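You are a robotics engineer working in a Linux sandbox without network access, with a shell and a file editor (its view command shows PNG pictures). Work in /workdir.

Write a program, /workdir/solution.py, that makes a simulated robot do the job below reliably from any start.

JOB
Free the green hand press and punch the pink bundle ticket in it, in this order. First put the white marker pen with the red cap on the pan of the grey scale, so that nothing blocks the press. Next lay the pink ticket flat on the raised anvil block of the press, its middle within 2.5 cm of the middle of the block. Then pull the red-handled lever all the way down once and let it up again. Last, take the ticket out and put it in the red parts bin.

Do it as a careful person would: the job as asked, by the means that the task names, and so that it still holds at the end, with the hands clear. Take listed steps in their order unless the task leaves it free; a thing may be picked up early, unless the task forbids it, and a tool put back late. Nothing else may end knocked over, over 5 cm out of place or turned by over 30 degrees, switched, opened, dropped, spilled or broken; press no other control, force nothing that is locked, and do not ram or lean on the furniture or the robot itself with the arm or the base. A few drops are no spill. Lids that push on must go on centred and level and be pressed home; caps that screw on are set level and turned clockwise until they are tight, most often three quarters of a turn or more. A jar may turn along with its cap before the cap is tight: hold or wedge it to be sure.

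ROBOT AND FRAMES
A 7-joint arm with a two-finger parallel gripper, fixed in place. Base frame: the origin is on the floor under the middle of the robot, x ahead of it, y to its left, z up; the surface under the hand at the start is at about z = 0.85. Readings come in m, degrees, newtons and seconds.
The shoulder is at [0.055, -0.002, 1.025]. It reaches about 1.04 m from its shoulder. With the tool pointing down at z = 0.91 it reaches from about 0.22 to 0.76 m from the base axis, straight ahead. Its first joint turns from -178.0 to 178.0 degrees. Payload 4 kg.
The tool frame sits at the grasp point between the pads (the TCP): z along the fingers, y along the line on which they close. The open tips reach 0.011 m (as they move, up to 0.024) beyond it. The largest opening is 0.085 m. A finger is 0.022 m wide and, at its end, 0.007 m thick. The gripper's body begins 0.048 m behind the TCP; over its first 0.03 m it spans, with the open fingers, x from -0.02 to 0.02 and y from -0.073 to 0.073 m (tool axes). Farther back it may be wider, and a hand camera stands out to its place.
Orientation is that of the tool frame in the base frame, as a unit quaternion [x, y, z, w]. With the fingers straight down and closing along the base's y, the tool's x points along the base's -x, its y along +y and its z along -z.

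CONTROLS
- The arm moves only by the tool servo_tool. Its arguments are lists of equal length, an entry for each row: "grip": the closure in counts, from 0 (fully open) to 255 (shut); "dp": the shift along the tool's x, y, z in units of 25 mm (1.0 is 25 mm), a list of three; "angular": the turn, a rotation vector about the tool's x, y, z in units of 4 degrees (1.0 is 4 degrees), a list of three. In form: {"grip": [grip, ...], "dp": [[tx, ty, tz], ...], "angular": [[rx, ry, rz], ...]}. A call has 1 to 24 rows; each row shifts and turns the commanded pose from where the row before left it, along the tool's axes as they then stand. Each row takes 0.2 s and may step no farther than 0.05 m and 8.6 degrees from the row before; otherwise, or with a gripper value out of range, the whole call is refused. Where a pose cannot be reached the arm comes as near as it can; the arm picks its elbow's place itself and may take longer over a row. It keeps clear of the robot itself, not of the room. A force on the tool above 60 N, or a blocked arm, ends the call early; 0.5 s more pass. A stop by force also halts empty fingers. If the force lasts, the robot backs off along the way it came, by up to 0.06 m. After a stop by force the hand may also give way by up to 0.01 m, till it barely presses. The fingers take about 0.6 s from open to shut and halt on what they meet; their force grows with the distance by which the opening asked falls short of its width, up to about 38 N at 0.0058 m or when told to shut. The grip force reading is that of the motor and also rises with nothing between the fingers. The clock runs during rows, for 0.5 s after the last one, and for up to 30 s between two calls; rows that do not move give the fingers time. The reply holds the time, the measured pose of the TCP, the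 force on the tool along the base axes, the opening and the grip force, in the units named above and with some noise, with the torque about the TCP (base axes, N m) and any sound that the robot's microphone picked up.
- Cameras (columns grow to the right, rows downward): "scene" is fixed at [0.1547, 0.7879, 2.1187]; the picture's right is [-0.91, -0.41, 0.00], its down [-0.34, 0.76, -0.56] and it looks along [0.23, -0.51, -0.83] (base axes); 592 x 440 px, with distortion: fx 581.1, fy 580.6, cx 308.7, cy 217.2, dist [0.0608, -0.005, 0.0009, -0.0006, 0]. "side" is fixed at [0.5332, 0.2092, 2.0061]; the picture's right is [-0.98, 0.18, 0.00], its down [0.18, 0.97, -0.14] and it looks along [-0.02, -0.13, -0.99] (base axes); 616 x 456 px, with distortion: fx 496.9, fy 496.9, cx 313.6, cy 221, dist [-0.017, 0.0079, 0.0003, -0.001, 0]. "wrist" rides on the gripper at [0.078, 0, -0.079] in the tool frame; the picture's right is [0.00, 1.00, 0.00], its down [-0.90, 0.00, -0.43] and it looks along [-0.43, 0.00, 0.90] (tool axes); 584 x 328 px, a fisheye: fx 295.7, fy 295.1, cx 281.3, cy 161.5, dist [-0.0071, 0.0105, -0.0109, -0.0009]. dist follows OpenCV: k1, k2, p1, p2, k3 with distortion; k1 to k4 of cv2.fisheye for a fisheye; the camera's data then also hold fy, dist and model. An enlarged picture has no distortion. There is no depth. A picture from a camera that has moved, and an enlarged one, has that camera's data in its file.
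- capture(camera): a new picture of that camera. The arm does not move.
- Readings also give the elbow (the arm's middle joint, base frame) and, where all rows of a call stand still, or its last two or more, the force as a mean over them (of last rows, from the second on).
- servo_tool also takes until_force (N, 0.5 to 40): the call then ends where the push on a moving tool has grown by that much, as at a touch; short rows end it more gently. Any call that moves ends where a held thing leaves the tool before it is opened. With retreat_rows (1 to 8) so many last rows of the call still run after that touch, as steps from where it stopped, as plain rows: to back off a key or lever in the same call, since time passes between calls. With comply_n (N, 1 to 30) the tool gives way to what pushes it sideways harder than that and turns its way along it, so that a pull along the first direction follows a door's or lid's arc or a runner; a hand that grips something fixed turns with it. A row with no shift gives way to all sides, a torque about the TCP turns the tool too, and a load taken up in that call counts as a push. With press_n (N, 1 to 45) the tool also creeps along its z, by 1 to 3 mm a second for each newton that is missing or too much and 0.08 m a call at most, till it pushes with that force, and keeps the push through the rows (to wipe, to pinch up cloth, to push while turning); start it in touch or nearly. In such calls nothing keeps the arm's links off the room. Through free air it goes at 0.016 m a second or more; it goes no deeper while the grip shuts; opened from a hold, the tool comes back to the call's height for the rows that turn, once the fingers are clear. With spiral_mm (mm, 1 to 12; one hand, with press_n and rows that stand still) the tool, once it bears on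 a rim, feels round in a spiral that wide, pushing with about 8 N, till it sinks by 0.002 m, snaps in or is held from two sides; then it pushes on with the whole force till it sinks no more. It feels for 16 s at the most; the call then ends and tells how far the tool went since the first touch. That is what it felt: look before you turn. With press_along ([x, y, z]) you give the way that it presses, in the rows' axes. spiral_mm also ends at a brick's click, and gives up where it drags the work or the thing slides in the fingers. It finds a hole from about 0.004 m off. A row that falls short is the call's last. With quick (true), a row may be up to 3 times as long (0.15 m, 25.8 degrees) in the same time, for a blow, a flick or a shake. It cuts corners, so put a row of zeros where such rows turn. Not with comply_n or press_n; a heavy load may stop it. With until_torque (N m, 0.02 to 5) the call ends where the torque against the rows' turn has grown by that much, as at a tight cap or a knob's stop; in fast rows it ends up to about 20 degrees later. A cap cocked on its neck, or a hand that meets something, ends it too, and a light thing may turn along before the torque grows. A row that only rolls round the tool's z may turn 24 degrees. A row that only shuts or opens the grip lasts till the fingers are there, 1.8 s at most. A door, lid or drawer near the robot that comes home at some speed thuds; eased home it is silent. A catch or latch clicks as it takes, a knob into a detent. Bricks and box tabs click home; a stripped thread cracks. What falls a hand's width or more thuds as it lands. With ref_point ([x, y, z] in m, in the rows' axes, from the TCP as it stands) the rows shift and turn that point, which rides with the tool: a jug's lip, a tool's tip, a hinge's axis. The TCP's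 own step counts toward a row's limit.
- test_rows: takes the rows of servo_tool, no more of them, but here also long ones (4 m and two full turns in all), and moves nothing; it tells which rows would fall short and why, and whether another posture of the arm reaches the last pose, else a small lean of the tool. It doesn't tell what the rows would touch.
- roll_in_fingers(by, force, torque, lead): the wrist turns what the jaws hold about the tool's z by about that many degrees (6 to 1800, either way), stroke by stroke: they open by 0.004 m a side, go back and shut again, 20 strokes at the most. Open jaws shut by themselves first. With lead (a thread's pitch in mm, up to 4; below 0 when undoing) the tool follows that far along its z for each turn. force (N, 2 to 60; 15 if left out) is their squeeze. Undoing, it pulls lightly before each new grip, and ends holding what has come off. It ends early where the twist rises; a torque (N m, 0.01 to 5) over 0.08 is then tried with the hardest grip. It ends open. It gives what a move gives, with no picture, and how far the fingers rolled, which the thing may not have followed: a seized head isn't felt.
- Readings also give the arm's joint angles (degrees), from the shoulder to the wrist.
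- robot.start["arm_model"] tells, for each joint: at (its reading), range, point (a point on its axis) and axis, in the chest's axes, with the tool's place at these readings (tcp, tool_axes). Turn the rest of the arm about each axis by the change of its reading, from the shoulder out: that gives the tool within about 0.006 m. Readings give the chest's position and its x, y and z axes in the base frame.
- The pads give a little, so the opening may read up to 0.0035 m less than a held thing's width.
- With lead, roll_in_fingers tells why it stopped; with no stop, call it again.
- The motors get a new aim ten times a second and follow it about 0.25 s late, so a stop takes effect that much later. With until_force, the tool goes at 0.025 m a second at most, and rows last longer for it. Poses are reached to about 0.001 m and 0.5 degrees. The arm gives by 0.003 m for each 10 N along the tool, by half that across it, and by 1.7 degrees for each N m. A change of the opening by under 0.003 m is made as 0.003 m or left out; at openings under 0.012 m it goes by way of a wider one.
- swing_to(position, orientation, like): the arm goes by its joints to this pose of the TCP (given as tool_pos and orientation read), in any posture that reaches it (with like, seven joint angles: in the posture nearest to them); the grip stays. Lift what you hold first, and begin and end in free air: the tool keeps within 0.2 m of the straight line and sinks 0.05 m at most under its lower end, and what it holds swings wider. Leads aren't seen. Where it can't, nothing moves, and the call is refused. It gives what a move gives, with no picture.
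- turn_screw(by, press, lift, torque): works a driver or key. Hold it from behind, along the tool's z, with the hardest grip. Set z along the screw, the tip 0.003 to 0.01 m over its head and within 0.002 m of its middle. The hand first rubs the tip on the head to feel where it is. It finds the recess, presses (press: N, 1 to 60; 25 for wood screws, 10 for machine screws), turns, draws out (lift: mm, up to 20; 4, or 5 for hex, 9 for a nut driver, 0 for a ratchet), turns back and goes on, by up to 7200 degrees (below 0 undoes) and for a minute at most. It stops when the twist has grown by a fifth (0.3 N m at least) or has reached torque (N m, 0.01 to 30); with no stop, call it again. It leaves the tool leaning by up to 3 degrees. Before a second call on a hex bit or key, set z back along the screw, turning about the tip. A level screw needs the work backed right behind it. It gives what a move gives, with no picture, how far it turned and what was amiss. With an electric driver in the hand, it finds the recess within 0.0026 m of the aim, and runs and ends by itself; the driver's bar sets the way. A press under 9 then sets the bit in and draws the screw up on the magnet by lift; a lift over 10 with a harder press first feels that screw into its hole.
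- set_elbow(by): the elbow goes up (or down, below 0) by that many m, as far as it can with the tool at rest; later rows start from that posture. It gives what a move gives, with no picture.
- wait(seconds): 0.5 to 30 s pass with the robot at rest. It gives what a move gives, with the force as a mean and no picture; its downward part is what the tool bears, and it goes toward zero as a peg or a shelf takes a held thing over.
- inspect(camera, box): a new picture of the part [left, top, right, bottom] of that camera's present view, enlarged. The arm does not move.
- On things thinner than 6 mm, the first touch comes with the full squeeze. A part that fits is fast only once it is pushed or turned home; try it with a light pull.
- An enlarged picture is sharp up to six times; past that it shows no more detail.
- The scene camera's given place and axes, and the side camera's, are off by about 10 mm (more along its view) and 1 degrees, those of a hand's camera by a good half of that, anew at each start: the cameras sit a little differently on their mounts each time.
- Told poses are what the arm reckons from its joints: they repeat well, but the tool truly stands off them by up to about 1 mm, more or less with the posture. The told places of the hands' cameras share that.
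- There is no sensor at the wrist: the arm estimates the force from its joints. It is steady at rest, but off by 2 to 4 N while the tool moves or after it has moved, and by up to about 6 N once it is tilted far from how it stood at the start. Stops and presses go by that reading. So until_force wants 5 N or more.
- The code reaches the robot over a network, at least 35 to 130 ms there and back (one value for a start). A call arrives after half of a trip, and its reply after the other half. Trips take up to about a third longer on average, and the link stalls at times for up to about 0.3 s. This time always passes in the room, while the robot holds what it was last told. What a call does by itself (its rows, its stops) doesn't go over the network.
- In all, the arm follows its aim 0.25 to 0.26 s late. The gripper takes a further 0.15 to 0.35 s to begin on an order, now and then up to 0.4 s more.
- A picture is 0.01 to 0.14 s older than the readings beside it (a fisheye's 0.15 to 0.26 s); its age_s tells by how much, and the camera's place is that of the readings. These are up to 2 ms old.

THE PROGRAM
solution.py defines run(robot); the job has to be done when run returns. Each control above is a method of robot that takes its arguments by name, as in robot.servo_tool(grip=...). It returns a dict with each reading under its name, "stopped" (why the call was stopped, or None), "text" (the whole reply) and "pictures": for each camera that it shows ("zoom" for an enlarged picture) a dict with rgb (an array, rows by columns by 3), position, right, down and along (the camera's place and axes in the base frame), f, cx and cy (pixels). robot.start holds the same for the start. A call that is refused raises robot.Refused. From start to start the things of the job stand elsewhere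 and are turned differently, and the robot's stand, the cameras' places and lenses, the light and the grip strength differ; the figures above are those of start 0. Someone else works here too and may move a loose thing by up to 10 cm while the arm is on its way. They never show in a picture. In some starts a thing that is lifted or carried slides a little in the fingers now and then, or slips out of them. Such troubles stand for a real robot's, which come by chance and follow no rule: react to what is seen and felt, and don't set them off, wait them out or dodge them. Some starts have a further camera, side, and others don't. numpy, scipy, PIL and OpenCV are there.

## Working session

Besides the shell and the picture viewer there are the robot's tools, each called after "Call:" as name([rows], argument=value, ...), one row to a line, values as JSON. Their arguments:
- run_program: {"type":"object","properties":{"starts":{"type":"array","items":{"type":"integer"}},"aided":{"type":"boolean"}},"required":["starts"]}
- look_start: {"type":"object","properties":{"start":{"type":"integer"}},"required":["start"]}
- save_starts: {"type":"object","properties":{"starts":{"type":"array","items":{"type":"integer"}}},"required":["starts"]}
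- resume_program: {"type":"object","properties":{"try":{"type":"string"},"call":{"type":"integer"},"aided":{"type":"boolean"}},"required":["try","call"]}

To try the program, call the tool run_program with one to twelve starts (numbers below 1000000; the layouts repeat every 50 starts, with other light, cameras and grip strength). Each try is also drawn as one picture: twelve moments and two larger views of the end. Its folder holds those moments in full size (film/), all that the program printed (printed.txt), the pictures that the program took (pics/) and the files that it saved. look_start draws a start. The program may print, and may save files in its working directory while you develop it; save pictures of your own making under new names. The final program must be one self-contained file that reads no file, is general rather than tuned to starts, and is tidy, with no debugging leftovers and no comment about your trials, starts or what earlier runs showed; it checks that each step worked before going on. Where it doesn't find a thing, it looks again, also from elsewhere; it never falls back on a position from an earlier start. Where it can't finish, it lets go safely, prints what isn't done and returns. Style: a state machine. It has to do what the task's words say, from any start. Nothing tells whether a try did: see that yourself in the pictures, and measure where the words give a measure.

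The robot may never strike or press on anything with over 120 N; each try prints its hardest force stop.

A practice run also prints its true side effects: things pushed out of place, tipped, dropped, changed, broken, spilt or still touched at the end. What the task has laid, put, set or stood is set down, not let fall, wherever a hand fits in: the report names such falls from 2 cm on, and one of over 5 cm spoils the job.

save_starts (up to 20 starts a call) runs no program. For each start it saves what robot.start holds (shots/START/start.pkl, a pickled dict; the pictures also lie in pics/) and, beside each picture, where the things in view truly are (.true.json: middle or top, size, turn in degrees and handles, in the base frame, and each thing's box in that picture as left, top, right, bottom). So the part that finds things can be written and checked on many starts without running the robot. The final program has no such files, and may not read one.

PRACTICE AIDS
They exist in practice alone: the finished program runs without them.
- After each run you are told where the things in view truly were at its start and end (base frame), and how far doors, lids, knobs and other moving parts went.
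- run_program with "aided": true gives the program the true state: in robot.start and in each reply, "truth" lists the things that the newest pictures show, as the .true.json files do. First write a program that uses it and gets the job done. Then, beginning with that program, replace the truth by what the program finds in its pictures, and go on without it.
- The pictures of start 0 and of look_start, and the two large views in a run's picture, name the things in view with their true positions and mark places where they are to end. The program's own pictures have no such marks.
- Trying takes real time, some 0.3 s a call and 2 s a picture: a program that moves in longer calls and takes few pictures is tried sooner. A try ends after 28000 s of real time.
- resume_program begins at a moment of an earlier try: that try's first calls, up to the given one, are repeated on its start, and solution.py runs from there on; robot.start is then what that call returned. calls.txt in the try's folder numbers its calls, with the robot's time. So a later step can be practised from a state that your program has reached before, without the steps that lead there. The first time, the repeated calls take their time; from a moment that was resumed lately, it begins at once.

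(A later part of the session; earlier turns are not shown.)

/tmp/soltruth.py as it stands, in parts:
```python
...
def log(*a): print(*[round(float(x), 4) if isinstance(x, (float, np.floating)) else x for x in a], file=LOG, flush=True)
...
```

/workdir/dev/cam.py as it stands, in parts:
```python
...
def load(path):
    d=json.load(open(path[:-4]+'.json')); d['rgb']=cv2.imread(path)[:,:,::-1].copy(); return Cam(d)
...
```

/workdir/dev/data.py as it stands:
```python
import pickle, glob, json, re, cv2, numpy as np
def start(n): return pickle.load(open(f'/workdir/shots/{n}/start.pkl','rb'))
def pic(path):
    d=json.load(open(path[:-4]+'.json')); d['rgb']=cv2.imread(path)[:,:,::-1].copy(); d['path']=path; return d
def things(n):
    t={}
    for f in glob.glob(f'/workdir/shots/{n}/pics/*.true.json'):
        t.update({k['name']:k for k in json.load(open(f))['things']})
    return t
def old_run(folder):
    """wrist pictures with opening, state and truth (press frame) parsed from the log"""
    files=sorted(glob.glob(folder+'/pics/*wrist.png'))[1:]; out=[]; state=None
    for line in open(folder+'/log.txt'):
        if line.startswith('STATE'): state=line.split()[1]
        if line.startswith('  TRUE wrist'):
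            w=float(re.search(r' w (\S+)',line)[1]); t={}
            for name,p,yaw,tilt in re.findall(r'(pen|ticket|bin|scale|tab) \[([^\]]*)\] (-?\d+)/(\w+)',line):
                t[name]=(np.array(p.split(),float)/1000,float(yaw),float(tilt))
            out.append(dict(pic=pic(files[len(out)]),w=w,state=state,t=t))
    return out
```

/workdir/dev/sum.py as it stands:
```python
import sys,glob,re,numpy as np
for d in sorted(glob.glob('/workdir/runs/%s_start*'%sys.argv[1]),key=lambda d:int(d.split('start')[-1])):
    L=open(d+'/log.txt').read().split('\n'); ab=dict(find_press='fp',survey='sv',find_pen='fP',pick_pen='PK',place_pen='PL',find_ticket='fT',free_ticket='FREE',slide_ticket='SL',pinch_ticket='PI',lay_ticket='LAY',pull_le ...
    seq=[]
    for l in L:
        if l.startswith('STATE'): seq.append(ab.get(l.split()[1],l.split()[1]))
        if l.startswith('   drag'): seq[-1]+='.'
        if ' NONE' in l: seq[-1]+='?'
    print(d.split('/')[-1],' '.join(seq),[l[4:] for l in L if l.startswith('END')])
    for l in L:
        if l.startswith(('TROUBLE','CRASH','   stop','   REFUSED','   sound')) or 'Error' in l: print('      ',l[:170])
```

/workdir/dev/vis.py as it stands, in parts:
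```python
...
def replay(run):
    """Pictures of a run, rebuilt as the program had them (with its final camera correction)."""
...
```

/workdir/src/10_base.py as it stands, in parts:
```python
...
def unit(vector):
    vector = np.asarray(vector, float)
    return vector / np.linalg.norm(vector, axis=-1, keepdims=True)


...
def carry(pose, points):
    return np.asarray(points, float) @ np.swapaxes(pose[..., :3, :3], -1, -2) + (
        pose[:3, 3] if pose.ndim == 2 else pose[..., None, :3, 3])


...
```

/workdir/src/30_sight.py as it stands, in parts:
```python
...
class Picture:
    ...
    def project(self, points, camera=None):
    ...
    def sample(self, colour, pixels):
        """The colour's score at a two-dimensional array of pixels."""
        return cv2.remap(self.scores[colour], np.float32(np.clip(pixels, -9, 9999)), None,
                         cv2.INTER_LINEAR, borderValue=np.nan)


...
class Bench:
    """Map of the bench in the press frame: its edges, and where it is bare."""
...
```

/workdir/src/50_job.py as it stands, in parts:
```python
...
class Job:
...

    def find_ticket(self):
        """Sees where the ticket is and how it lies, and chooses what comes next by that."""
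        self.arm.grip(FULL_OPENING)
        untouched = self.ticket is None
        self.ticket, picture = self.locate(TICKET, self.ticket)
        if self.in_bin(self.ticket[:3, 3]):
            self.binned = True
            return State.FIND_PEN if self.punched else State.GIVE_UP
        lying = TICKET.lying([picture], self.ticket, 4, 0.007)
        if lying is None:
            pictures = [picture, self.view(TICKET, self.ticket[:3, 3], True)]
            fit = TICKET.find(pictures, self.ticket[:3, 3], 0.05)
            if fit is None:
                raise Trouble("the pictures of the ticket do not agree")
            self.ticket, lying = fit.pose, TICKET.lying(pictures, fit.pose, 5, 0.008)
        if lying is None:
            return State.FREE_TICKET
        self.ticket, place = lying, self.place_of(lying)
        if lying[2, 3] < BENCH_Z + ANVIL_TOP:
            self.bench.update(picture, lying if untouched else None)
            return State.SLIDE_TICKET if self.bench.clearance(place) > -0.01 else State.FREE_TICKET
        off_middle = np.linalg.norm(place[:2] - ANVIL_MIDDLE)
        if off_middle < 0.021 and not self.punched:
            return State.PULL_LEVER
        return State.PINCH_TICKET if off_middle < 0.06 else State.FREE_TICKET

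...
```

```bash
cd /workdir; python3 dev/sum.py 015 | grep -v "held thing left\|thud\|does not reach" | cut -c1-260
```

```text
015_start14 fp sv PK PL fT SL.. PI LAY REC fT SL. PI LAY fT LV fT PI BIN REC fT SL......... PI BIN REC fT FREE fT FREE fT SL........... PI BIN fT fP ['t 660.3 calls 414 cpu 31 True True True']
       TROUBLE deliberate drop at -74
       TROUBLE deliberate drop at [ -20.2 -180. ] 0.12 50
       TROUBLE deliberate drop at [   6.4 -177.5] 0.16 28
015_start15 fp sv PK PL fT? SL. PI LAY REC fT FREE fT FREE fT FREE fT SL.. PI LAY fT LV fT PI BIN REC fT FREE fT SL..... PI BIN REC fT FREE fT FREE fT FREE fT FREE fT FREE fT FREE fT FREE fT FREE fT FREE fT FREE fT FREE fT FREE fT FREE fT FREE fT FREE fT FREE 
       TROUBLE deliberate drop at -101
       TROUBLE deliberate drop at [-174.5 -165.1] 0.12 69
       TROUBLE deliberate drop at [ -76.9 -280.6] 0.13 49
015_start16 fp sv PK PL fT SL. PI LAY REC fT FREE REC fT FREE REC fT FREE REC fT FREE REC fT FREE REC fT FREE REC fT FREE REC fT FREE REC fT FREE REC fT FREE REC fT FREE REC fT FREE fT FREE fT FREE REC fT FREE fT FREE REC fT FREE REC fT FREE REC fT FREE REC fT
       TROUBLE deliberate drop at -99
015_start17 fp sv PK PL fT SL.. PI LAY REC fT SL. PI LAY fT LV fT PI BIN REC fT SL............. PI BIN REC fT FREE fT FREE fT FREE fT FREE fT FREE fT FREE fT FREE fT FREE fT FREE fT FREE fT SL........... PI BIN fT fP ['t 850.5 calls 545 cpu 36 True True True']
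       TROUBLE deliberate drop at -117
       TROUBLE deliberate drop at [-101.8 -261.8] 0.14 65
          stop 195 stopped in row 10: the force on the tool passed its limit at 60 N (the readings are from after the stop); the commanded pose is now the measured one
       TROUBLE deliberate drop at [ -51.4 -256.2] 0.12 54
015_start18 fp sv PK PL fT SL. PI LAY REC fT FREE fT FREE fT FREE fT FREE fT FREE fT FREE fT FREE fT FREE fT FREE fT FREE fT FREE fT FREE fT FREE fT FREE fT FREE fT FREE fT FREE fT FREE fT FREE fT FREE fT FREE fT FREE fT FREE fT FREE GIVEUP ['t 695.2 calls 413
          REFUSED 7 swing_to it found no way there; nothing moved
       TROUBLE deliberate drop at -102
015_start19 fp sv PK PL fT SL........ PI REC fT SL. PI LAY REC fT FREE fT FREE fT FREE fT FREE fT FREE fT FREE fT FREE fT FREE fT FREE fT FREE fT FREE fT FREE fT FREE fT FREE fT FREE fT FREE fT FREE fT FREE fT FREE fT FREE fT SL. PI LAY fT LV fT PI BIN REC BIN
       TROUBLE pinch_ticket the fingers did not get the ticket
       TROUBLE deliberate drop at -100
          REFUSED 515 swing_to it found no way there; nothing moved
          REFUSED 517 swing_to it found no way there; nothing moved
          REFUSED 519 swing_to it found no way there; nothing moved
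          REFUSED 521 swing_to it found no way there; nothing moved
       TROUBLE deliberate drop at [ -97.8 -267.8] 0.13 33
```

```bash
cd /workdir && cat > dev/brief.py <<'EOF'
import sys,re
L=open(sys.argv[1]+'/log.txt').read().split('\n'); k=int(sys.argv[2]); n=int(sys.argv[3])
i=[j for j,l in enumerate(L) if 'deliberate drop' in l][k] if k>=0 else 0
out=[]
for l in L[i:]:
    if l.startswith('   begin') or 'held thing left' in l: continue
    l=re.sub(r'pen \[[^\]]*\] \S+( \| )?','',l); l=re.sub(r' cpu \S+| t \d+\.\d+|#\d+ |wrist | hand \[.*','',l); l=l.replace('ticket ','').replace('shown ','').replace('matched ',''); l=re.sub(r' +',' ',l)
    out.append(l)
print('\n'.join(out[:n]))
EOF
python3 dev/brief.py runs/015_start18 0 24; echo; python3 dev/brief.py runs/015_start16 0 12
```

```text
TROUBLE deliberate drop at -102
STATE recover call 78
STATE find_call 80
 pic 86 t 164.5 [-112 16 13] 90/20
 find 1.0 0.981 at [-109 14 7] yaw 1 tilt 20 ERR [-3.3 1.7 -6.2 1. ]
 pic 89 t 168.2 [-112 16 13] 90/20
 find 1.0 0.99 at [-111 16 10] yaw 1 tilt 21 ERR [-1.2 -0.3 -2.6 1. ]
STATE free_call 89
 touch 95 True left 16.6 F [ 0.6 -0.7 0.7]
 rub 98 [-134 65 3] [-174 65 3] lean 15
STATE find_call 98
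 pic 102 t 191.7 [-112 17 13] 91/20
 find 1.0 1.0 at [-112 18 8] yaw 1 tilt 19 ERR [-0.5 -1.1 -4.7 0.5]
 pic 104 t 193.4 [-112 17 13] 91/20
 find 1.0 0.995 at [-112 18 8] yaw 1 tilt 20 ERR [-0.4 -1. -5.3 0.6]
STATE free_call 104
 touch 110 True left 16.2 F [-1.7 2.4 1. ]
 rub 113 [-135 67 0] [-175 67 0] lean 15
STATE find_call 113
 pic 117 t 216.6 [-114 17 12] 91/20
 find 1.0 0.98 at [-113 16 8] yaw 1 tilt 19 ERR [-1.3 0.4 -4.4 0.5]
 pic 119 t 218.3 [-114 17 12] 91/20
 find 1.0 0.908 at [-116 17 18] yaw 1 tilt 16 ERR [ 2. -0.5 5.7 0.7]
STATE free_call 119

TROUBLE deliberate drop at -99
STATE recover call 67
STATE find_call 69
 pic 73 t 126.8 [-112 21 13] 91/21
 find 1.0 1.0 at [-111 22 7] yaw -179 tilt 20 ERR [-1.6 -0.2 -5.7 0.3]
 pic 76 t 131.7 [-112 21 13] 91/21
 find 1.0 0.99 at [-112 22 9] yaw -178 tilt 20 ERR [ 0. -0.3 -3.7 0.6]
STATE free_call 76
TROUBLE free_the arm does not reach there
STATE recover call 77
STATE find_call 78
 pic 81 t 139.3 [-112 21 13] 91/21
```

```bash
cd /workdir && python3 dev/brief.py runs/015_start14 1 42 | grep -v "touch\| fit " | cut -c1-110; echo ======; python3 dev/brief.py runs/015_start17 1 30 | grep -v " fit "| cut -c1-110; echo =====;  python3 dev/brief.py runs/015_start15 1 22 | cut -c1-110
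```

```text
TROUBLE deliberate drop at [ -20.2 -180. ] 0.12 50
STATE recover call 160
STATE find_call 161
 pic 166 t 302.5 [ -56 -140 1] 80/0
 find 1.0 0.971 at [ -55 -140 2] yaw 170 tilt 0 ERR [-1.2 -0.6 0.6 -0.5]
STATE slide_call 166
 plan
 pic 169 t 309.1 [ -56 -140 1] 80/0
 drag 176 [ -55.4 -139.2 -10.3] -> [ -90. -138.5 7.5]
 pic 177 t 318.5 [ -89 -140 1] 99/0
 drag 184 [ -88.2 -138.8 8.8] -> [ -90. -138.5 30. ]
 pic 185 t 327.9 [ -88 -138 1] 111/0
 drag 192 [ -88.9 -137.5 20.5] -> [ -95. -128.5 37.5]
 pic 193 t 337.0 [ -91 -132 1] 125/0
 drag 200 [ -91.3 -131.6 35.6] -> [-125. -88.5 37.5]
 pic 201 t 346.8 [-123 -90 1] 128/0
 drag 208 [-122.1 -89.1 37.6] -> [-165. -38.5 37.5]
 pic 209 t 356.1 [-164 -42 1] 128/0
 drag 216 [-164.2 -42.1 38.5] -> [-180. -23.5 15. ]
 pic 217 t 366.1 [-180 -27 1] 105/0
 drag 224 [-180.6 -26.6 15.5] -> [-180. 21.5 0. ]
 pic 225 t 375.8 [-176 17 1] 86/0
 drag 232 [-176.1 17.9 -3.9] -> [-175. 101.5 0. ]
 pic 233 t 386.9 [-174 91 1] 90/0
======
TROUBLE deliberate drop at [-101.8 -261.8] 0.14 65
STATE recover call 152
STATE find_call 153
 pic 157 t 284.4 [-100 -217 1] 19/0
 find 1.0 1.0 at [-100 -216 1] yaw 109 tilt 3 ERR [ 1.2 -0.3 -0.1 -0.2]
STATE slide_call 157
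 plan
 pic 159 t 288.1 [-100 -217 1] 19/0
 touch 162 True left 8.9 F [0.9 0.4 1.7]
 drag 166 [ -98.3 -215.1 -71.3] -> [-100. -223.5 -75. ]
 pic 167 t 296.5 [-101 -223 1] 16/0
 touch 170 True left 8.1 F [ 1.1 -1.5 -0.5]
 drag 174 [ -99.6 -221.6 -74.3] -> [ -75. -218.5 -75. ]
 pic 175 t 305.5 [ -86 -221 1] 14/0
 touch 178 True left 8.8 F [ 0.6 -1.6 0.7]
 drag 182 [ -84.5 -219. -75.9] -> [ -75. -218.5 -82.5]
 pic 183 t 314.1 [ -79 -219 1] 8/0
 touch 186 True left 8.7 F [ 0.2 -1.6 0.7]
 drag 190 [ -77.3 -217.9 -81.7] -> [ -75. -168.5 -90. ]
 pic 191 t 323.8 [ -78 -171 1] -1/0
 touch 194 True left 8.7 F [-0.1 -0.5 0. ]
 stop 195 stopped in row 10: the force on the tool passed its limit at 60 N (the readings are from after the s
 drag 197 [ -76.4 -170.2 -91.3] -> [ -65. -133.5 -105. ]
 pic 198 t 332.4 [ -74 -152 1] -10/0
=====
TROUBLE deliberate drop at [-174.5 -165.1] 0.12 69
STATE recover call 199
STATE find_call 200
 pic 204 t 354.2 [-160 -136 4] 36/0
 find 1.0 1.0 at [-162 -135 0] yaw 126 tilt 2 ERR [ 1.6 0.9 -4.4 -0. ]
 fit 1.0 1.0 at [-162 -135 1] yaw 126 tilt 0 ERR [ 1.6 1. -3. -0.1]
STATE free_call 204
 touch 209 True left 9.4 F [0.6 0.5 1.6]
 rub 212 [-216 -145 3] [-285 -105 3] lean 0
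STATE find_call 212
 pic 215 t 376.7 [-227 -97 4] 35/5
 find 1.0 1.0 at [-229 -97 -2] yaw 125 tilt 4 ERR [ 1.4 1.6 -6.3 0.1]
 fit 1.0 1.0 at [-229 -97 1] yaw 125 tilt 0 ERR [ 1.3 1.5 -3. 0.1]
STATE slide_call 215
 plan
 pic 217 t 380.5 [-227 -97 4] 35/5
 fit 0.971 0.723 at [-228 -98 1] yaw 125 tilt 0 ERR [-0.2 0.8 -3. 0.1]
 touch 220 True left 11.3 F [0.8 0.6 0.5]
 drag 224 [-227.8 -97.6 -55.2] -> [-230. -40.5 -52.5]
 pic 225 t 390.1 [-230 -35 4] 39/5
 fit 0.894 0.71 at [-231 -37 1] yaw 129 tilt 0 ERR [-0.4 1.3 -3. 0.2]
 touch 228 True left 12.1 F [1.3 0.3 0.8]
```

```bash
cd /workdir && ls runs/015_start14/map* runs/015_start17/map*; python3 - <<'EOF'
import glob,cv2,numpy as np
ims=[]
for d in ('015_start14','015_start17'):
    for f in sorted(glob.glob(f'/workdir/runs/{d}/map*.png'),key=lambda f:int(f.split('map')[-1][:-4]))[1:4]:
        ims.append(cv2.imread(f)[50:400,90:450])
cv2.imwrite('/tmp/m.png',np.vstack([np.hstack(ims[:3]),np.hstack(ims[3:6])]))
EOF
```

```text
runs/015_start14/map166.png
runs/015_start14/map294.png
runs/015_start14/map45.png
runs/015_start14/map91.png
runs/015_start17/map157.png
runs/015_start17/map422.png
runs/015_start17/map43.png
runs/015_start17/map85.png
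```

View /tmp/m.png

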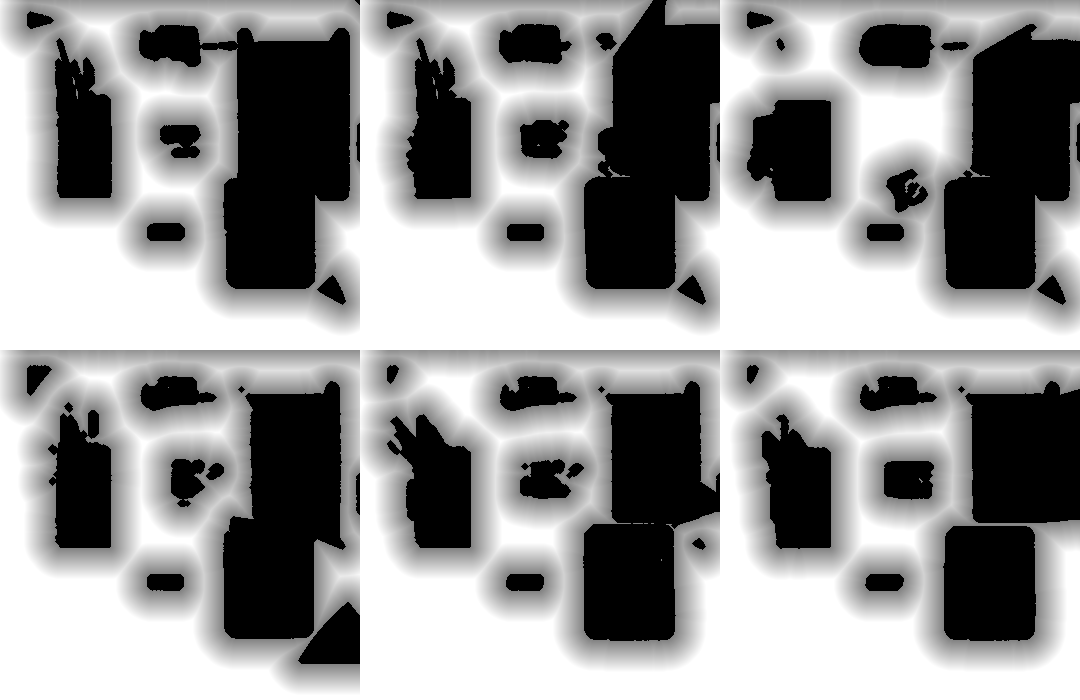

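```bash
cd /workdir && python3 dev/brief.py runs/015_start14 2 30 | grep -v " fit \|find " | cut -c1-110; echo ======; python3 dev/brief.py runs/015_start17 2 200 | grep "rub\|pic" | awk 'NR%3!=2' | head -22 | cut -c1-90; echo =====;  python3 dev/brief.py runs/015_start15 2 40 | grep "rub\|pic"| cut -c1-110 | head -8; echo ====; grep -B3 -A3 "REFUSED 515" runs/015_start19/log.txt | cut -c1-150; grep -B1 -A1 "REFUSED" runs/015_start18/log.txt runs/014_start5/log.txt runs/014_start11/log.txt | cut -c1-150
```

```text
TROUBLE deliberate drop at [ 6.4 -177.5] 0.16 28
STATE recover call 254
STATE find_call 255
 pic 260 t 428.2 [ 118 -164 1] 11/0
 pic 262 t 430.8 [ 118 -164 1] 11/0
 pic 264 t 433.9 [ 118 -164 1] 11/0
STATE free_call 264
 touch 270 True left 9.0 F [ 0.9 -0.8 1.2]
 rub 276 [ 63 -151 -3] [-121 -102 -3] lean 0
STATE find_call 276
 pic 279 t 461.9 [ 118 -164 1] 11/0
 pic 281 t 464.3 [ 118 -164 1] 11/0
 pic 283 t 466.5 [ 118 -164 1] 11/0
STATE free_call 283
 touch 288 True left 8.0 F [-0.7 -1.6 0.8]
 rub 291 [ 66 -149 3] [ 36 -149 3] lean 0
STATE find_call 291
 pic 294 t 484.9 [ 90 -164 1] 11/0
STATE slide_call 294
 plan
 pic 299 t 497.5 [ 90 -164 1] 11/0
======
 pic 284 t 454.4 [ -89 -237 12] -145/11
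 rub 294 [ -65 -191 6] [ -55 -152 6] lean 0
 pic 297 t 475.9 [ -89 -234 12] -145/10
 rub 307 [ -64 -188 3] [ -53 -149 3] lean 0
 pic 310 t 497.5 [ -90 -232 11] -146/10
 rub 320 [ -63 -186 1] [ -63 -156 1] lean 0
 pic 323 t 516.7 [ -90 -230 11] -146/10
 rub 333 [ -63 -183 4] [ -55 -154 4] lean 0
 pic 336 t 536.5 [ -91 -228 11] -147/10
 rub 346 [ -63 -182 1] [ -55 -153 1] lean 0
 pic 349 t 556.0 [ -91 -226 11] -148/10
 rub 360 [ -62 -181 4] [ -55 -152 4] lean 0
 pic 363 t 576.8 [ -91 -224 10] -149/10
 rub 373 [ -62 -179 0] [ -47 -153 0] lean 0
 pic 376 t 596.3 [ -89 -222 10] -149/10
 rub 387 [ -47 -197 0] [ -24 -110 0] lean 0
 pic 390 t 619.8 [ -89 -219 10] -149/9
 pic 394 t 623.1 [ -89 -219 10] -149/9
 rub 403 [ -80 -188 8] [ -57 -101 8] lean 0
 pic 408 t 646.5 [ -88 -217 9] -149/14
 pic 410 t 648.2 [ -88 -217 9] -149/14
 pic 422 t 670.5 [ -81 -150 1] -160/0
=====
 pic 275 t 466.1 [ -40 -280 13] -45/21
 pic 277 t 467.8 [ -40 -280 13] -45/21
 rub 286 [ -7 -280 7] [ 71 -358 7] lean 0
 pic 290 t 491.9 [ -29 -294 13] -47/14
 pic 292 t 493.8 [ -29 -294 13] -47/14
 pic 294 t 495.4 [ -29 -294 13] -47/14
 rub 303 [ 4 -327 16] [ 73 -367 16] lean 0
 pic 307 t 522.4 [ -28 -292 13] -47/14
====
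   fit ticket shown 0.606 matched 0.984 at [-29   9  41] yaw 1 tilt 0 ERR [ 1.6 -0.3  0.   0. ]
   closed 506 0.002
STATE bin_ticket call 509 DROP
   REFUSED 515 swing_to it found no way there; nothing moved
   REFUSED 517 swing_to it found no way there; nothing moved
   REFUSED 519 swing_to it found no way there; nothing moved
   REFUSED 521 swing_to it found no way there; nothing moved
runs/015_start18/log.txt-STATE survey call 2 t 1.0
runs/015_start18/log.txt:   REFUSED 7 swing_to it found no way there; nothing moved
runs/015_start18/log.txt-   begin 12 11 of 18 q [ 61  35   4  58  15  98 139] cpu 0.8
--
runs/014_start5/log.txt-STATE survey call 2 t 1.0
runs/014_start5/log.txt:   REFUSED 6 swing_to it found no way there; nothing moved
runs/014_start5/log.txt-   begin 11 11 of 18 q [ 63  33   4  61  15  96 138] cpu 0.9
--
runs/014_start11/log.txt-STATE survey call 2 t 0.9
runs/014_start11/log.txt:   REFUSED 7 swing_to it found no way there; nothing moved
runs/014_start11/log.txt-   begin 12 11 of 18 q [ 64  35   2  57  15  99 133] cpu 0.7
```

```bash
cd /workdir && cat > /tmp/s6.py <<'EOF'
exec(open('/workdir/dev/vis.py').read())
import pickle
D=[]
for run in sorted(glob.glob('runs/01[45]_start*')):
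    R=replay(run); w=[p for p in R if p.k['cam']=='wrist']; P=R[0].press
    ps=w[:3]+[p for p in w[3:] if p.k['state']=='survey'][-1:]+[p for p in w if p.k['state']=='find_ticket'][:1]
    xs,ys=(np.arange(a,b,0.002) for a,b in zip(Bench.LOW,Bench.HIGH)); cells=np.dstack(np.meshgrid(xs,ys,0.0,indexing='ij'))
    V=[]
    for p in ps:
        v={}
        for h in (0,0.04):
            pts=carry(P,cells+h*Z); px=p.project(pts)
            v[h]={c:p.sample(c,px).astype(np.float16) for c in ('wood','pink','grey')}; v[h]['cos']=unit(p.camera[:3,3]-pts)[...,2].astype(np.float16)
        V.append(v)
    D.append((run,V))
pickle.dump(D,open('/tmp/maps.pkl','wb'))
EOF
python3 /tmp/s6.py; cat > /tmp/s7.py <<'EOF'
exec(open('/workdir/dev/vis.py').read())
D=pickle.load(open('/tmp/maps.pkl','rb'))
xs,ys=(np.arange(a,b,0.002) for a,b in zip(Bench.LOW,Bench.HIGH)); U,Vv=np.meshgrid(xs,ys,indexing='ij')
def box(u,v,a,b,m=0): return (abs(U-u)<a+m)&(abs(Vv-v)<b+m)
cnt=box(0.015,-0.2,0.035,0.045); tab=box(-0.165,-0.16,0.016,0.035)
inside=np.minimum(0.12-Vv,U+0.335)
reg=(inside>0.008)&(U<0.13)&(Vv>-0.27)&~box(0.015,-0.2,.035,.045,.008)&~box(-.165,-.16,.018,.036,.006)&~box(0,0,.095,.05,.008)&~((U>-0.05)&(Vv>-0.05))&~box(-.165,-.36,.11,.085,.008)
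def build(V,bias,pw,decay,gw):
    bare=0
    for v in V:
        k={c:np.float32(x) for c,x in v[0].items()}
        w=np.clip((k['cos']-0.55)/0.45,0,1)**pw*(k['cos']>0.55)
        tk=(w>0)&ndimage.binary_dilation(k['pink']>0,iterations=2)
        wood=np.where((w>0)&~tk,k['wood']-bias-gw*np.maximum(k['grey'],0),np.nan)
        bare=np.where(np.isnan(wood),bare+1e-4*tk,(1-(1-decay)*w)*bare+w*wood)
    return ndimage.binary_opening((bare<=0)&(inside>0.008),iterations=2)
if __name__=='__main__':
  for par in [(0,0,.6,0),(0.3,0,.6,0),(0.5,0,.8,0),(0,2,.6,0),(0.3,2,.6,0),(0.5,2,.6,0),(0.3,4,.6,0),(0.5,4,.8,0),(0,2,.8,1),(0.3,2,.8,1),(0,4,.8,1),(0.3,4,.8,1),(0,4,.8,2)]:
    T=[build(V,*par) for _,V in D]
    c=[t[cnt].mean() for t in T]; f=[(t&reg).sum()*0.04 for t in T]; f2=[(t&reg&(U<-0.04)).sum()*0.04 for t in T]
    print(par,'counter min %.2f mean %.2f'%(min(c),np.mean(c)),'tab min %.2f'%min(t[tab].mean() for t in T),'false cm2 mean %.0f max %.0f | front mean %.0f max %.0f'%(np.mean(f),max(f),np.mean(f2),max(f2)))
EOF
python3 /tmp/s7.py
```

```text
(0, 0, 0.6, 0) counter min 0.42 mean 0.54 tab min 0.87 false cm2 mean 16 max 62 | front mean 7 max 55
(0.3, 0, 0.6, 0) counter min 0.56 mean 0.71 tab min 0.89 false cm2 mean 26 max 79 | front mean 8 max 55
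(0.5, 0, 0.8, 0) counter min 0.59 mean 0.82 tab min 0.91 false cm2 mean 36 max 91 | front mean 11 max 60
(0, 2, 0.6, 0) counter min 0.51 mean 0.65 tab min 0.85 false cm2 mean 13 max 60 | front mean 6 max 55
(0.3, 2, 0.6, 0) counter min 0.57 mean 0.74 tab min 0.89 false cm2 mean 16 max 64 | front mean 6 max 55
(0.5, 2, 0.6, 0) counter min 0.58 mean 0.79 tab min 0.89 false cm2 mean 19 max 66 | front mean 7 max 55
(0.3, 4, 0.6, 0) counter min 0.51 mean 0.74 tab min 0.89 false cm2 mean 15 max 63 | front mean 6 max 55
(0.5, 4, 0.8, 0) counter min 0.53 mean 0.77 tab min 0.89 false cm2 mean 17 max 65 | front mean 6 max 55
(0, 2, 0.8, 1) counter min 0.56 mean 0.74 tab min 0.86 false cm2 mean 16 max 64 | front mean 6 max 55
(0.3, 2, 0.8, 1) counter min 0.57 mean 0.80 tab min 0.89 false cm2 mean 19 max 66 | front mean 7 max 55
(0, 4, 0.8, 1) counter min 0.52 mean 0.73 tab min 0.84 false cm2 mean 15 max 64 | front mean 6 max 55
(0.3, 4, 0.8, 1) counter min 0.54 mean 0.77 tab min 0.89 false cm2 mean 16 max 65 | front mean 6 max 55
(0, 4, 0.8, 2) counter min 0.54 mean 0.75 tab min 0.84 false cm2 mean 16 max 65 | front mean 6 max 55
```

```bash
cd /workdir && cat dev/bt.sh && wc -l src/* && cat src/10_base* src/20_arm*
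```

```text
#!/bin/bash
# bt.sh [clean] : build solution.py (with the logging hook unless "clean")
cd /workdir
cat src/10_base.py src/20_arm.py src/30_sight.py src/40_slide.py src/50_job.py > solution.py
[ "$1" = clean ] || cat dev/hook.py >> solution.py
cd /tmp && python3 -c "
import runpy; runpy.run_path('/workdir/solution.py'); print('built')"
  130 src/10_base.py
  295 src/20_arm.py
  396 src/30_sight.py
   69 src/40_slide.py
  619 src/50_job.py
 1509 total
"""Frees the hand press, punches the bundle ticket in it and puts the ticket in the bin.

Poses are 4x4 matrices in the robot's base frame, lengths are in metres and angles in degrees.
The press frame has its origin on the bench under the die, x toward the back of the press,
y to its left and z up.
"""
from collections import Counter, namedtuple
from enum import Enum, auto
from itertools import product

import cv2
import numpy as np
from scipy import ndimage
from scipy.spatial import ConvexHull
from scipy.spatial.transform import Rotation

BENCH_Z = 0.85
FULL_OPENING = 0.085
X, Y, Z = np.eye(3)

# Shapes of the things, each in its own frame; a block is (lowest corner, highest corner).
PRESS_BASE = (-0.095, -0.05, 0.0), (0.095, 0.05, 0.016)
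PRESS_ANVIL = (-0.051, -0.045, 0.0), (0.019, 0.045, 0.040)
PRESS_CHEEKS = [((0.022, y - 0.006, 0.0), (0.078, y + 0.006, 0.096)) for y in (-0.021, 0.021)]
ANVIL_TOP = PRESS_ANVIL[1][2]
ANVIL_MIDDLE = np.mean(PRESS_ANVIL, axis=0)[:2]

LEVER_PIVOT = np.array([0.045, 0.0, 0.075])
LEVER_REST, LEVER_TRAVEL, LEVER_LENGTH, LEVER_GRIP = 67.6, 55.0, 0.28, 0.245

PEN_HALF, PEN_RADIUS = 0.0675, 0.009
PEN_CAP, PEN_BODY, PEN_PLUG = (((a, -0.008, 0.0), (b, 0.008, 0.0)) for a, b in (
    (-PEN_HALF, -0.022), (-0.018, 0.058), (0.06, PEN_HALF)))

TICKET_HALF, TICKET_THICKNESS = np.array([0.038, 0.0635]), 0.002
TICKET_BLOCK = (*-TICKET_HALF, -TICKET_THICKNESS / 2), (*TICKET_HALF, TICKET_THICKNESS / 2)

SCALE_TOP = (-0.1075, -0.0825, 0.009), (0.1075, 0.0825, 0.018)
SCALE_DISPLAY = (-0.1, -0.03, 0.0), (-0.072, 0.03, 0.018)
PAN_MIDDLE, PAN_HALF = np.array([0.018, 0.0, 0.018]), 0.07

BIN_HALF, BIN_HEIGHT, BIN_FRONT, BIN_FLOOR = np.array([0.1175, 0.075]), 0.125, 0.073, 0.004
BIN_BOTTOM, BIN_BLOCK = (((*-BIN_HALF, 0.0), (*BIN_HALF, z)) for z in (BIN_FLOOR, BIN_HEIGHT))


class Trouble(Exception):
    """A step did not work out."""


# ---------------------------------------------------------------- geometry

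def unit(vector):
    vector = np.asarray(vector, float)
    return vector / np.linalg.norm(vector, axis=-1, keepdims=True)


def shift(*offset):
    matrix = np.eye(4)
    matrix[:3, 3] = np.ravel(offset)
    return matrix


def turn(axis, degrees):
    matrix = np.eye(4)
    matrix[:3, :3] = Rotation.from_rotvec(np.multiply(axis, degrees), degrees=True).as_matrix()
    return matrix


def frame(position, z, x):
    """The pose at `position` with this z axis and an x axis as near to `x` as can be."""
    z = unit(z)
    x = unit(x - z * np.dot(x, z))
    matrix = shift(position)
    matrix[:3, :3] = np.column_stack([x, np.cross(z, x), z])
    return matrix


def level(x, y, yaw, z=BENCH_Z):
    return shift(x, y, z) @ turn(Z, yaw)


def yaw_of(pose):
    return np.degrees(np.arctan2(pose[1, 0], pose[0, 0]))


def tilt_of(pose):
    return np.degrees(np.arccos(min(pose[2, 2], 1)))


def wrap(angle, period=180.0):
    return (angle + period / 2) % period - period / 2


def inv(pose):
    return np.linalg.inv(pose)


def carry(pose, points):
    return np.asarray(points, float) @ np.swapaxes(pose[..., :3, :3], -1, -2) + (
        pose[:3, 3] if pose.ndim == 2 else pose[..., None, :3, 3])


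def gap(a, b):
    """Distance and angle between two poses."""
    angle = Rotation.from_matrix(a[:3, :3].T @ b[:3, :3]).magnitude()
    return np.linalg.norm(a[:3, 3] - b[:3, 3]), np.degrees(angle)


def blend(a, b, share):
    spin = Rotation.from_matrix(a[:3, :3].T @ b[:3, :3]).as_rotvec(degrees=True)
    pose = a @ turn(spin, share)
    pose[:3, 3] += share * (b[:3, 3] - a[:3, 3])
    return pose


def subdivide(poses, step, degrees):
    """Poses along the given ones, the first left out, none too far from the one before."""
    fine = []
    for a, b in zip(poses, poses[1:]):
        distance, angle = gap(a, b)
        count = max(1, int(np.ceil(max(distance / step, angle / degrees))))
        fine += [blend(a, b, (i + 1) / count) for i in range(count)]
    return fine


def lever_pose(pulled):
    """Frame of the lever in the press frame: origin on the pivot, x along the lever."""
    return shift(LEVER_PIVOT) @ turn(Y, LEVER_REST - pulled - 180)


# ---------------------------------------------------------------- the arm and the room round it

def fingertip(opening):
    """How far the fingertips reach beyond the TCP."""
    return np.sqrt(0.057 ** 2 - (opening / 2 - 0.005) ** 2) - 0.0325


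def finger_balls(opening):
    """Balls (x, y, z, radius in the tool frame) that cover the two fingers."""
    bend = np.radians(46 * (1 - opening / FULL_OPENING))
    knuckle = np.array([0.0216 + 0.0315 * np.cos(bend) + 0.0038 * np.sin(bend),
                        0.0315 * np.sin(bend) - 0.0038 * np.cos(bend) - 0.0836])
    tip, half = fingertip(opening), opening / 2
    joint = np.array([half + 0.016, tip - 0.046])
    balls = [(x, half + 0.004, tip - 0.004, 0.004) for x in (-0.007, 0.007)]
    balls += [(x, half + 0.005, tip - 0.02, 0.005) for x in (-0.007, 0.007)]
    balls += [(0, *place, 0.018) for place in (joint, knuckle, (joint + knuckle) / 2)]
    return np.vstack([balls, np.multiply(balls, (1, -1, 1, 1))])


WRIST_BALLS = np.array([
    (0, 0, -0.085, 0.04), (0, 0, -0.125, 0.04), (0, 0, -0.17, 0.045), (0, 0, -0.22, 0.046),
    (0, 0, -0.27, 0.05), (0, 0, -0.31, 0.06), (0.084, 0, -0.091, 0.022), (0.06, 0, -0.115, 0.012),
    (0.066, -0.025, -0.158, 0.024), (0.066, 0.025, -0.158, 0.024), (-0.052, 0, -0.125, 0.03)])


def hand_balls(opening):
    return np.vstack([finger_balls(opening), WRIST_BALLS])


class Room:
    """Blocks that the robot has to keep off."""

    def __init__(self, blocks):
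        self.blocks = [(inv(pose @ shift(np.mean(block, axis=0))), np.ptp(block, axis=0) / 2)
                       for pose, block in blocks]

    def clearance(self, centres, radii):
        """Least free distance of each set of balls."""
        least = np.inf
        for into, half in self.blocks:
            beyond = np.abs(carry(into, centres)) - half
            distance = (np.linalg.norm(np.maximum(beyond, 0), axis=-1)
                        + np.minimum(beyond.max(axis=-1), 0))
            least = np.minimum(least, (distance - radii).min(axis=-1))
        return least

    def hand_clearance(self, tools, balls):
        return self.clearance(carry(np.asarray(tools), balls[:, :3]), balls[:, 3])


class Kinematics:
    """The arm's chain; every method takes many postures at once."""

    def __init__(self, start):
        model, chest = start["arm_model"], shift(start["chest position"])
        chest[:3, :3] = np.transpose(start["chest axes"])
        self.zero, self.limits = np.array(model["at"]), np.array(model["range"])
        self.points = carry(chest, model["point"])
        self.axes = unit(model["axis"] @ chest[:3, :3].T)
        self.tool = chest @ frame(model["tcp"], model["tool_axes"][2], model["tool_axes"][0])

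    def forward(self, joints):
        """Tool poses, and a point on and the direction of each joint's axis."""
        angles = np.radians(joints - self.zero)
        link = np.tile(np.eye(4), (len(joints), 1, 1))
        points, axes = [], []
        for angle, point, axis in zip(angles.T, self.points, self.axes):
            points.append(link[:, :3, :3] @ point + link[:, :3, 3])
            axes.append(link[:, :3, :3] @ axis)
            step = np.tile(np.eye(4), (len(joints), 1, 1))
            step[:, :3, :3] = Rotation.from_rotvec(np.outer(angle, axis)).as_matrix()
            step[:, :3, 3] = point - step[:, :3, :3] @ point
            link = link @ step
        return link @ self.tool, np.stack(points, 1), np.stack(axes, 1)

    def solve(self, goals, joints, rounds, centring=0.0):
        """Postures near `joints` that reach the goals, and by how much each one misses."""
        middle, half = self.limits.mean(axis=1), np.ptp(self.limits, axis=1) / 2
        for left in range(rounds, 0, -1):
            tools, points, axes = self.forward(joints)
            spin = Rotation.from_matrix(goals[:, :3, :3] @ tools[:, :3, :3].swapaxes(1, 2))
            error = np.hstack([goals[:, :3, 3] - tools[:, :3, 3], 0.3 * spin.as_rotvec()])
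            slopes = np.dstack([np.cross(axes, tools[:, None, :3, 3] - points), 0.3 * axes])
            jacobian = slopes.swapaxes(1, 2)
            inverse = slopes @ np.linalg.inv(jacobian @ slopes + 2e-4 * np.eye(6))
            wish = -centring * (left > 6) * ((joints - middle) / half)[..., None] ** 5
            change = (wish + inverse @ (error[..., None] - jacobian @ wish))[..., 0]
            change *= 0.4 / np.maximum(0.4, np.abs(change).max(axis=1, keepdims=True))
            joints = np.clip(joints + np.degrees(change), *self.limits.T)
        return joints, np.linalg.norm(error, axis=1)

    def margin(self, joints):
        return np.minimum(joints - self.limits[:, 0], self.limits[:, 1] - joints).min(axis=-1)

    def clearance(self, joints, room, balls=None):
        """Free distance of the upper arm and forearm, and of the hand if its balls are given."""
        tools, points, _ = self.forward(joints)
        shares = np.linspace(0.25, 1, 4)[:, None]
        links = [points[:, None, a] + shares * (points[:, None, b] - points[:, None, a])
                 for a, b in ((1, 3), (3, 5))]
        least = room.clearance(np.hstack(links), 0.06)
        return least if balls is None else np.minimum(least, room.hand_clearance(tools, balls))


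class Unreachable(Trouble):
    """The arm cannot get there."""


class Arm:
    """Moves the hand: short ways in rows, long ways by swings along a checked route."""

    def __init__(self, robot):
        self.robot = robot
        self.chain = Kinematics(robot.start)
        self.shoulder = self.chain.points[1]
        self.random = np.random.default_rng(0)
        self.reading = robot.start
        self.aim = self.pose
        self.opening = min(self.width, FULL_OPENING)
        self.load = None

    @property
    def pose(self):
        pose = shift(self.reading["tool_pos"])
        pose[:3, :3] = Rotation.from_quat(self.reading["orientation"]).as_matrix()
        return pose

    @property
    def joints(self):
        return np.array(self.reading["joint angles"], float)

    @property
    def force(self):
        return np.array(self.reading["wrist_force"], float)

    @property
    def width(self):
        return self.reading["grip_width"]

    def balls(self):
        hand = hand_balls(np.clip(self.width, 0, FULL_OPENING))
        return hand if self.load is None else np.vstack([hand, self.load])

    def _servo(self, poses, openings, **options):
        """Sends one row for each pose; tells whether the rows were cut short."""
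        for first in range(0, len(poses), 24):
            part = poses[first:first + 24]
            steps = [inv(a) @ b for a, b in zip([self.aim] + part, part)]
            self.reading = self.robot.servo_tool(
                grip=[round(255 * max(0, 1 - o / FULL_OPENING)) for o in openings[first:first + 24]],
                dp=[(s[:3, 3] / 0.025).tolist() for s in steps],
                angular=[(Rotation.from_matrix(s[:3, :3]).as_rotvec(degrees=True) / 4).tolist()
                         for s in steps], **options)
            self.aim = self.pose if self.reading["stopped"] else part[-1]
            if self.reading["stopped"]:
                self._mind_load()
                return True
        return False

    def _mind_load(self):
        if self.load is not None and "left the tool" in (self.reading["stopped"] or ""):
            self.load = None
            raise Trouble("what the hand held slipped out of the fingers")

    def follow(self, poses, step=0.03, degrees=7.0, settle=0, **options):
        """Goes along the poses in rows; tells whether something stopped it."""
        rows = [self.aim] * settle + subdivide([self.aim, *poses], step, degrees)
        return self._servo(rows, [self.opening] * len(rows), **options)

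    def move(self, pose, step=0.03, slack=0.004):
        """Goes straight through free air, and makes sure that it gets there."""
        for _ in range(3):
            stopped = self.follow([pose], step)
            distance, angle = gap(self.pose, pose)
            if not stopped and distance < 0.0015 and angle < 1:
                return
            self.aim = self.pose
            if np.linalg.norm(self.force) > 25:
                break
        if distance > slack or angle > 500 * slack:
            raise Trouble("the hand did not get where it was sent")

    def touch(self, pose, force=5.0):
        """Creeps toward the pose; tells whether it met something."""
        return self.follow([pose], step=0.003, until_force=force)

    def grip(self, opening, rows=2):
        """Sets the opening, evenly over that many rows."""
        openings = np.linspace(self.opening, opening, rows + 1)[1:] if rows > 2 else [opening] * 2
        self.opening = opening
        self._servo([self.aim] * len(openings), list(openings))

    def choose(self, routines, room, balls, preferences=0.0, enough=0.02):
        """Picks the best of several hand paths (lists of poses); gives its index and first posture.

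        A path is good if the hand and arm stay clear, and the joints off their limits.
        """
        paths = [np.array([r[0]] + subdivide(r, 0.03, 10)) for r in routines]
        free = np.array([room.hand_clearance(path, balls).min() for path in paths])
        merit = 3 * np.minimum(free, enough) / enough + preferences
        best = [i for i in np.argsort(-merit)[:24] if free[i] > -0.003]
        if not best:
            raise Unreachable("there is no room for the hand")
        seeds = max(20, 300 // len(best))
        owner = np.repeat(best, seeds)
        goals = np.array([paths[i][0] for i in owner])
        joints = self.random.uniform((-30, 10, -50, 50, -130, -90, -150),
                                     (30, 70, 50, 120, 130, 110, 150), (len(owner), 7))
        wrists = carry(goals, [(0, 0, -0.31)])[:, 0]
        joints[:, 0] += np.degrees(np.arctan2(wrists[:, 1], wrists[:, 0]))
        joints[::seeds] = self.joints
        first, miss = self.chain.solve(goals, joints, 32, centring=0.4)
        joints, margin, clear = first, np.inf, np.inf
        for share in np.linspace(0, 1, 9):
            goals = np.array([paths[i][round(share * (len(paths[i]) - 1))] for i in owner])
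            joints, error = self.chain.solve(goals, joints, 4)
            miss = np.maximum(miss, error)
            margin = np.minimum(margin, self.chain.margin(joints))
            clear = np.minimum(clear, self.chain.clearance(joints, room))
        score = (merit[owner] + 2 * np.sqrt(np.minimum(margin, 25) / 25)
                 + 2 * np.minimum(clear, 0.05) / 0.05
                 - np.abs(first - self.joints).max(axis=1) / 250
                 - np.abs(first[:, 2]) / 150 - np.abs(first[:, 4]) / 250)
        score[(miss > 0.001) | (margin < 3) | (clear < 0)] = -np.inf
        pick = np.argmax(score)
        if np.isinf(score[pick]):
            raise Unreachable("the arm does not reach there")
        return owner[pick], first[pick]

    def _route(self, goal, room):
        """Postures to swing through so that the arm keeps clear on its way to `goal`."""
        start, balls = self.joints, self.balls()
        ends = self.chain.clearance(np.array([start, goal]), room, balls) - 0.003

        def passable(a, b, need_a, need_b):
            shares = np.linspace(0, 1, 25)
            ways = a[:, None] + shares[:, None] * (b - a)[:, None]
            turned = shares * np.abs(b - a).max(axis=1, keepdims=True)
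            need = np.minimum(need_a + 0.0007 * turned, need_b + 0.0007 * turned[:, ::-1])
            free = self.chain.clearance(ways.reshape(-1, 7), room, balls).reshape(need.shape)
            return (free >= np.minimum(need, 0.045)).all(axis=1)

        if passable(start[None], goal[None], *ends)[0]:
            return [goal]
        for spread in (0, 12, 20, 30, 45):
            vias = start + self.random.uniform(0, 1, (400, 1)) * (goal - start)
            if spread:
                vias += self.random.normal(0, spread, vias.shape)
                vias[:, 1] -= spread / 2
            else:
                raised = self.chain.forward(vias)[0]
                raised[:, :3, 3] += self.random.uniform((-0.1, -0.1, 0), (0.1, 0.1, 0.2), (400, 3))
                vias = self.chain.solve(raised, vias, 5)[0]
            vias = vias[(self.chain.margin(vias) > 10)
                        & (self.chain.clearance(vias, room, balls) > 0.06)]
            detour = np.linalg.norm(vias - start, axis=1) + np.linalg.norm(vias - goal, axis=1)
            vias = vias[np.argsort(detour)[:120]]
            if not len(vias):
                continue
            outward = passable(np.tile(start, (len(vias), 1)), vias, ends[0], 1)
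            onward = passable(vias, np.tile(goal, (len(vias), 1)), 1, ends[1])
            if (outward & onward).any():
                return [vias[outward & onward][0], goal]
            pairs = np.array([(a, b) for a in vias[outward][:8] for b in vias[onward][:8]])
            if len(pairs):
                linked = pairs[passable(pairs[:, 0], pairs[:, 1], 1, 1)]
                if len(linked):
                    return [*linked[0], goal]
        raise Unreachable("there is no clear way there")

    def travel(self, goal, room):
        """Swings to a posture."""
        for _ in range(4):
            try:
                for via in self._route(goal, room):
                    pieces = int(np.abs(via - self.joints).max() // 50) + 1
                    for joints in np.linspace(self.joints, via, pieces + 1)[1:]:
                        self._swing(joints)
                return
            except self.robot.Refused:
                self.follow([shift(0.04 * Z) @ self.pose])
        raise Unreachable("the arm would not swing there")

    def _swing(self, joints):
        pose = self.chain.forward(joints[None])[0][0]
        self.reading = self.robot.swing_to(
            position=pose[:3, 3].tolist(), like=joints.tolist(),
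            orientation=Rotation.from_matrix(pose[:3, :3]).as_quat().tolist())
        self.aim = self.pose
        self._mind_load()
        if self.reading["stopped"]:
            raise Trouble("a swing was stopped: " + self.reading["stopped"])
```

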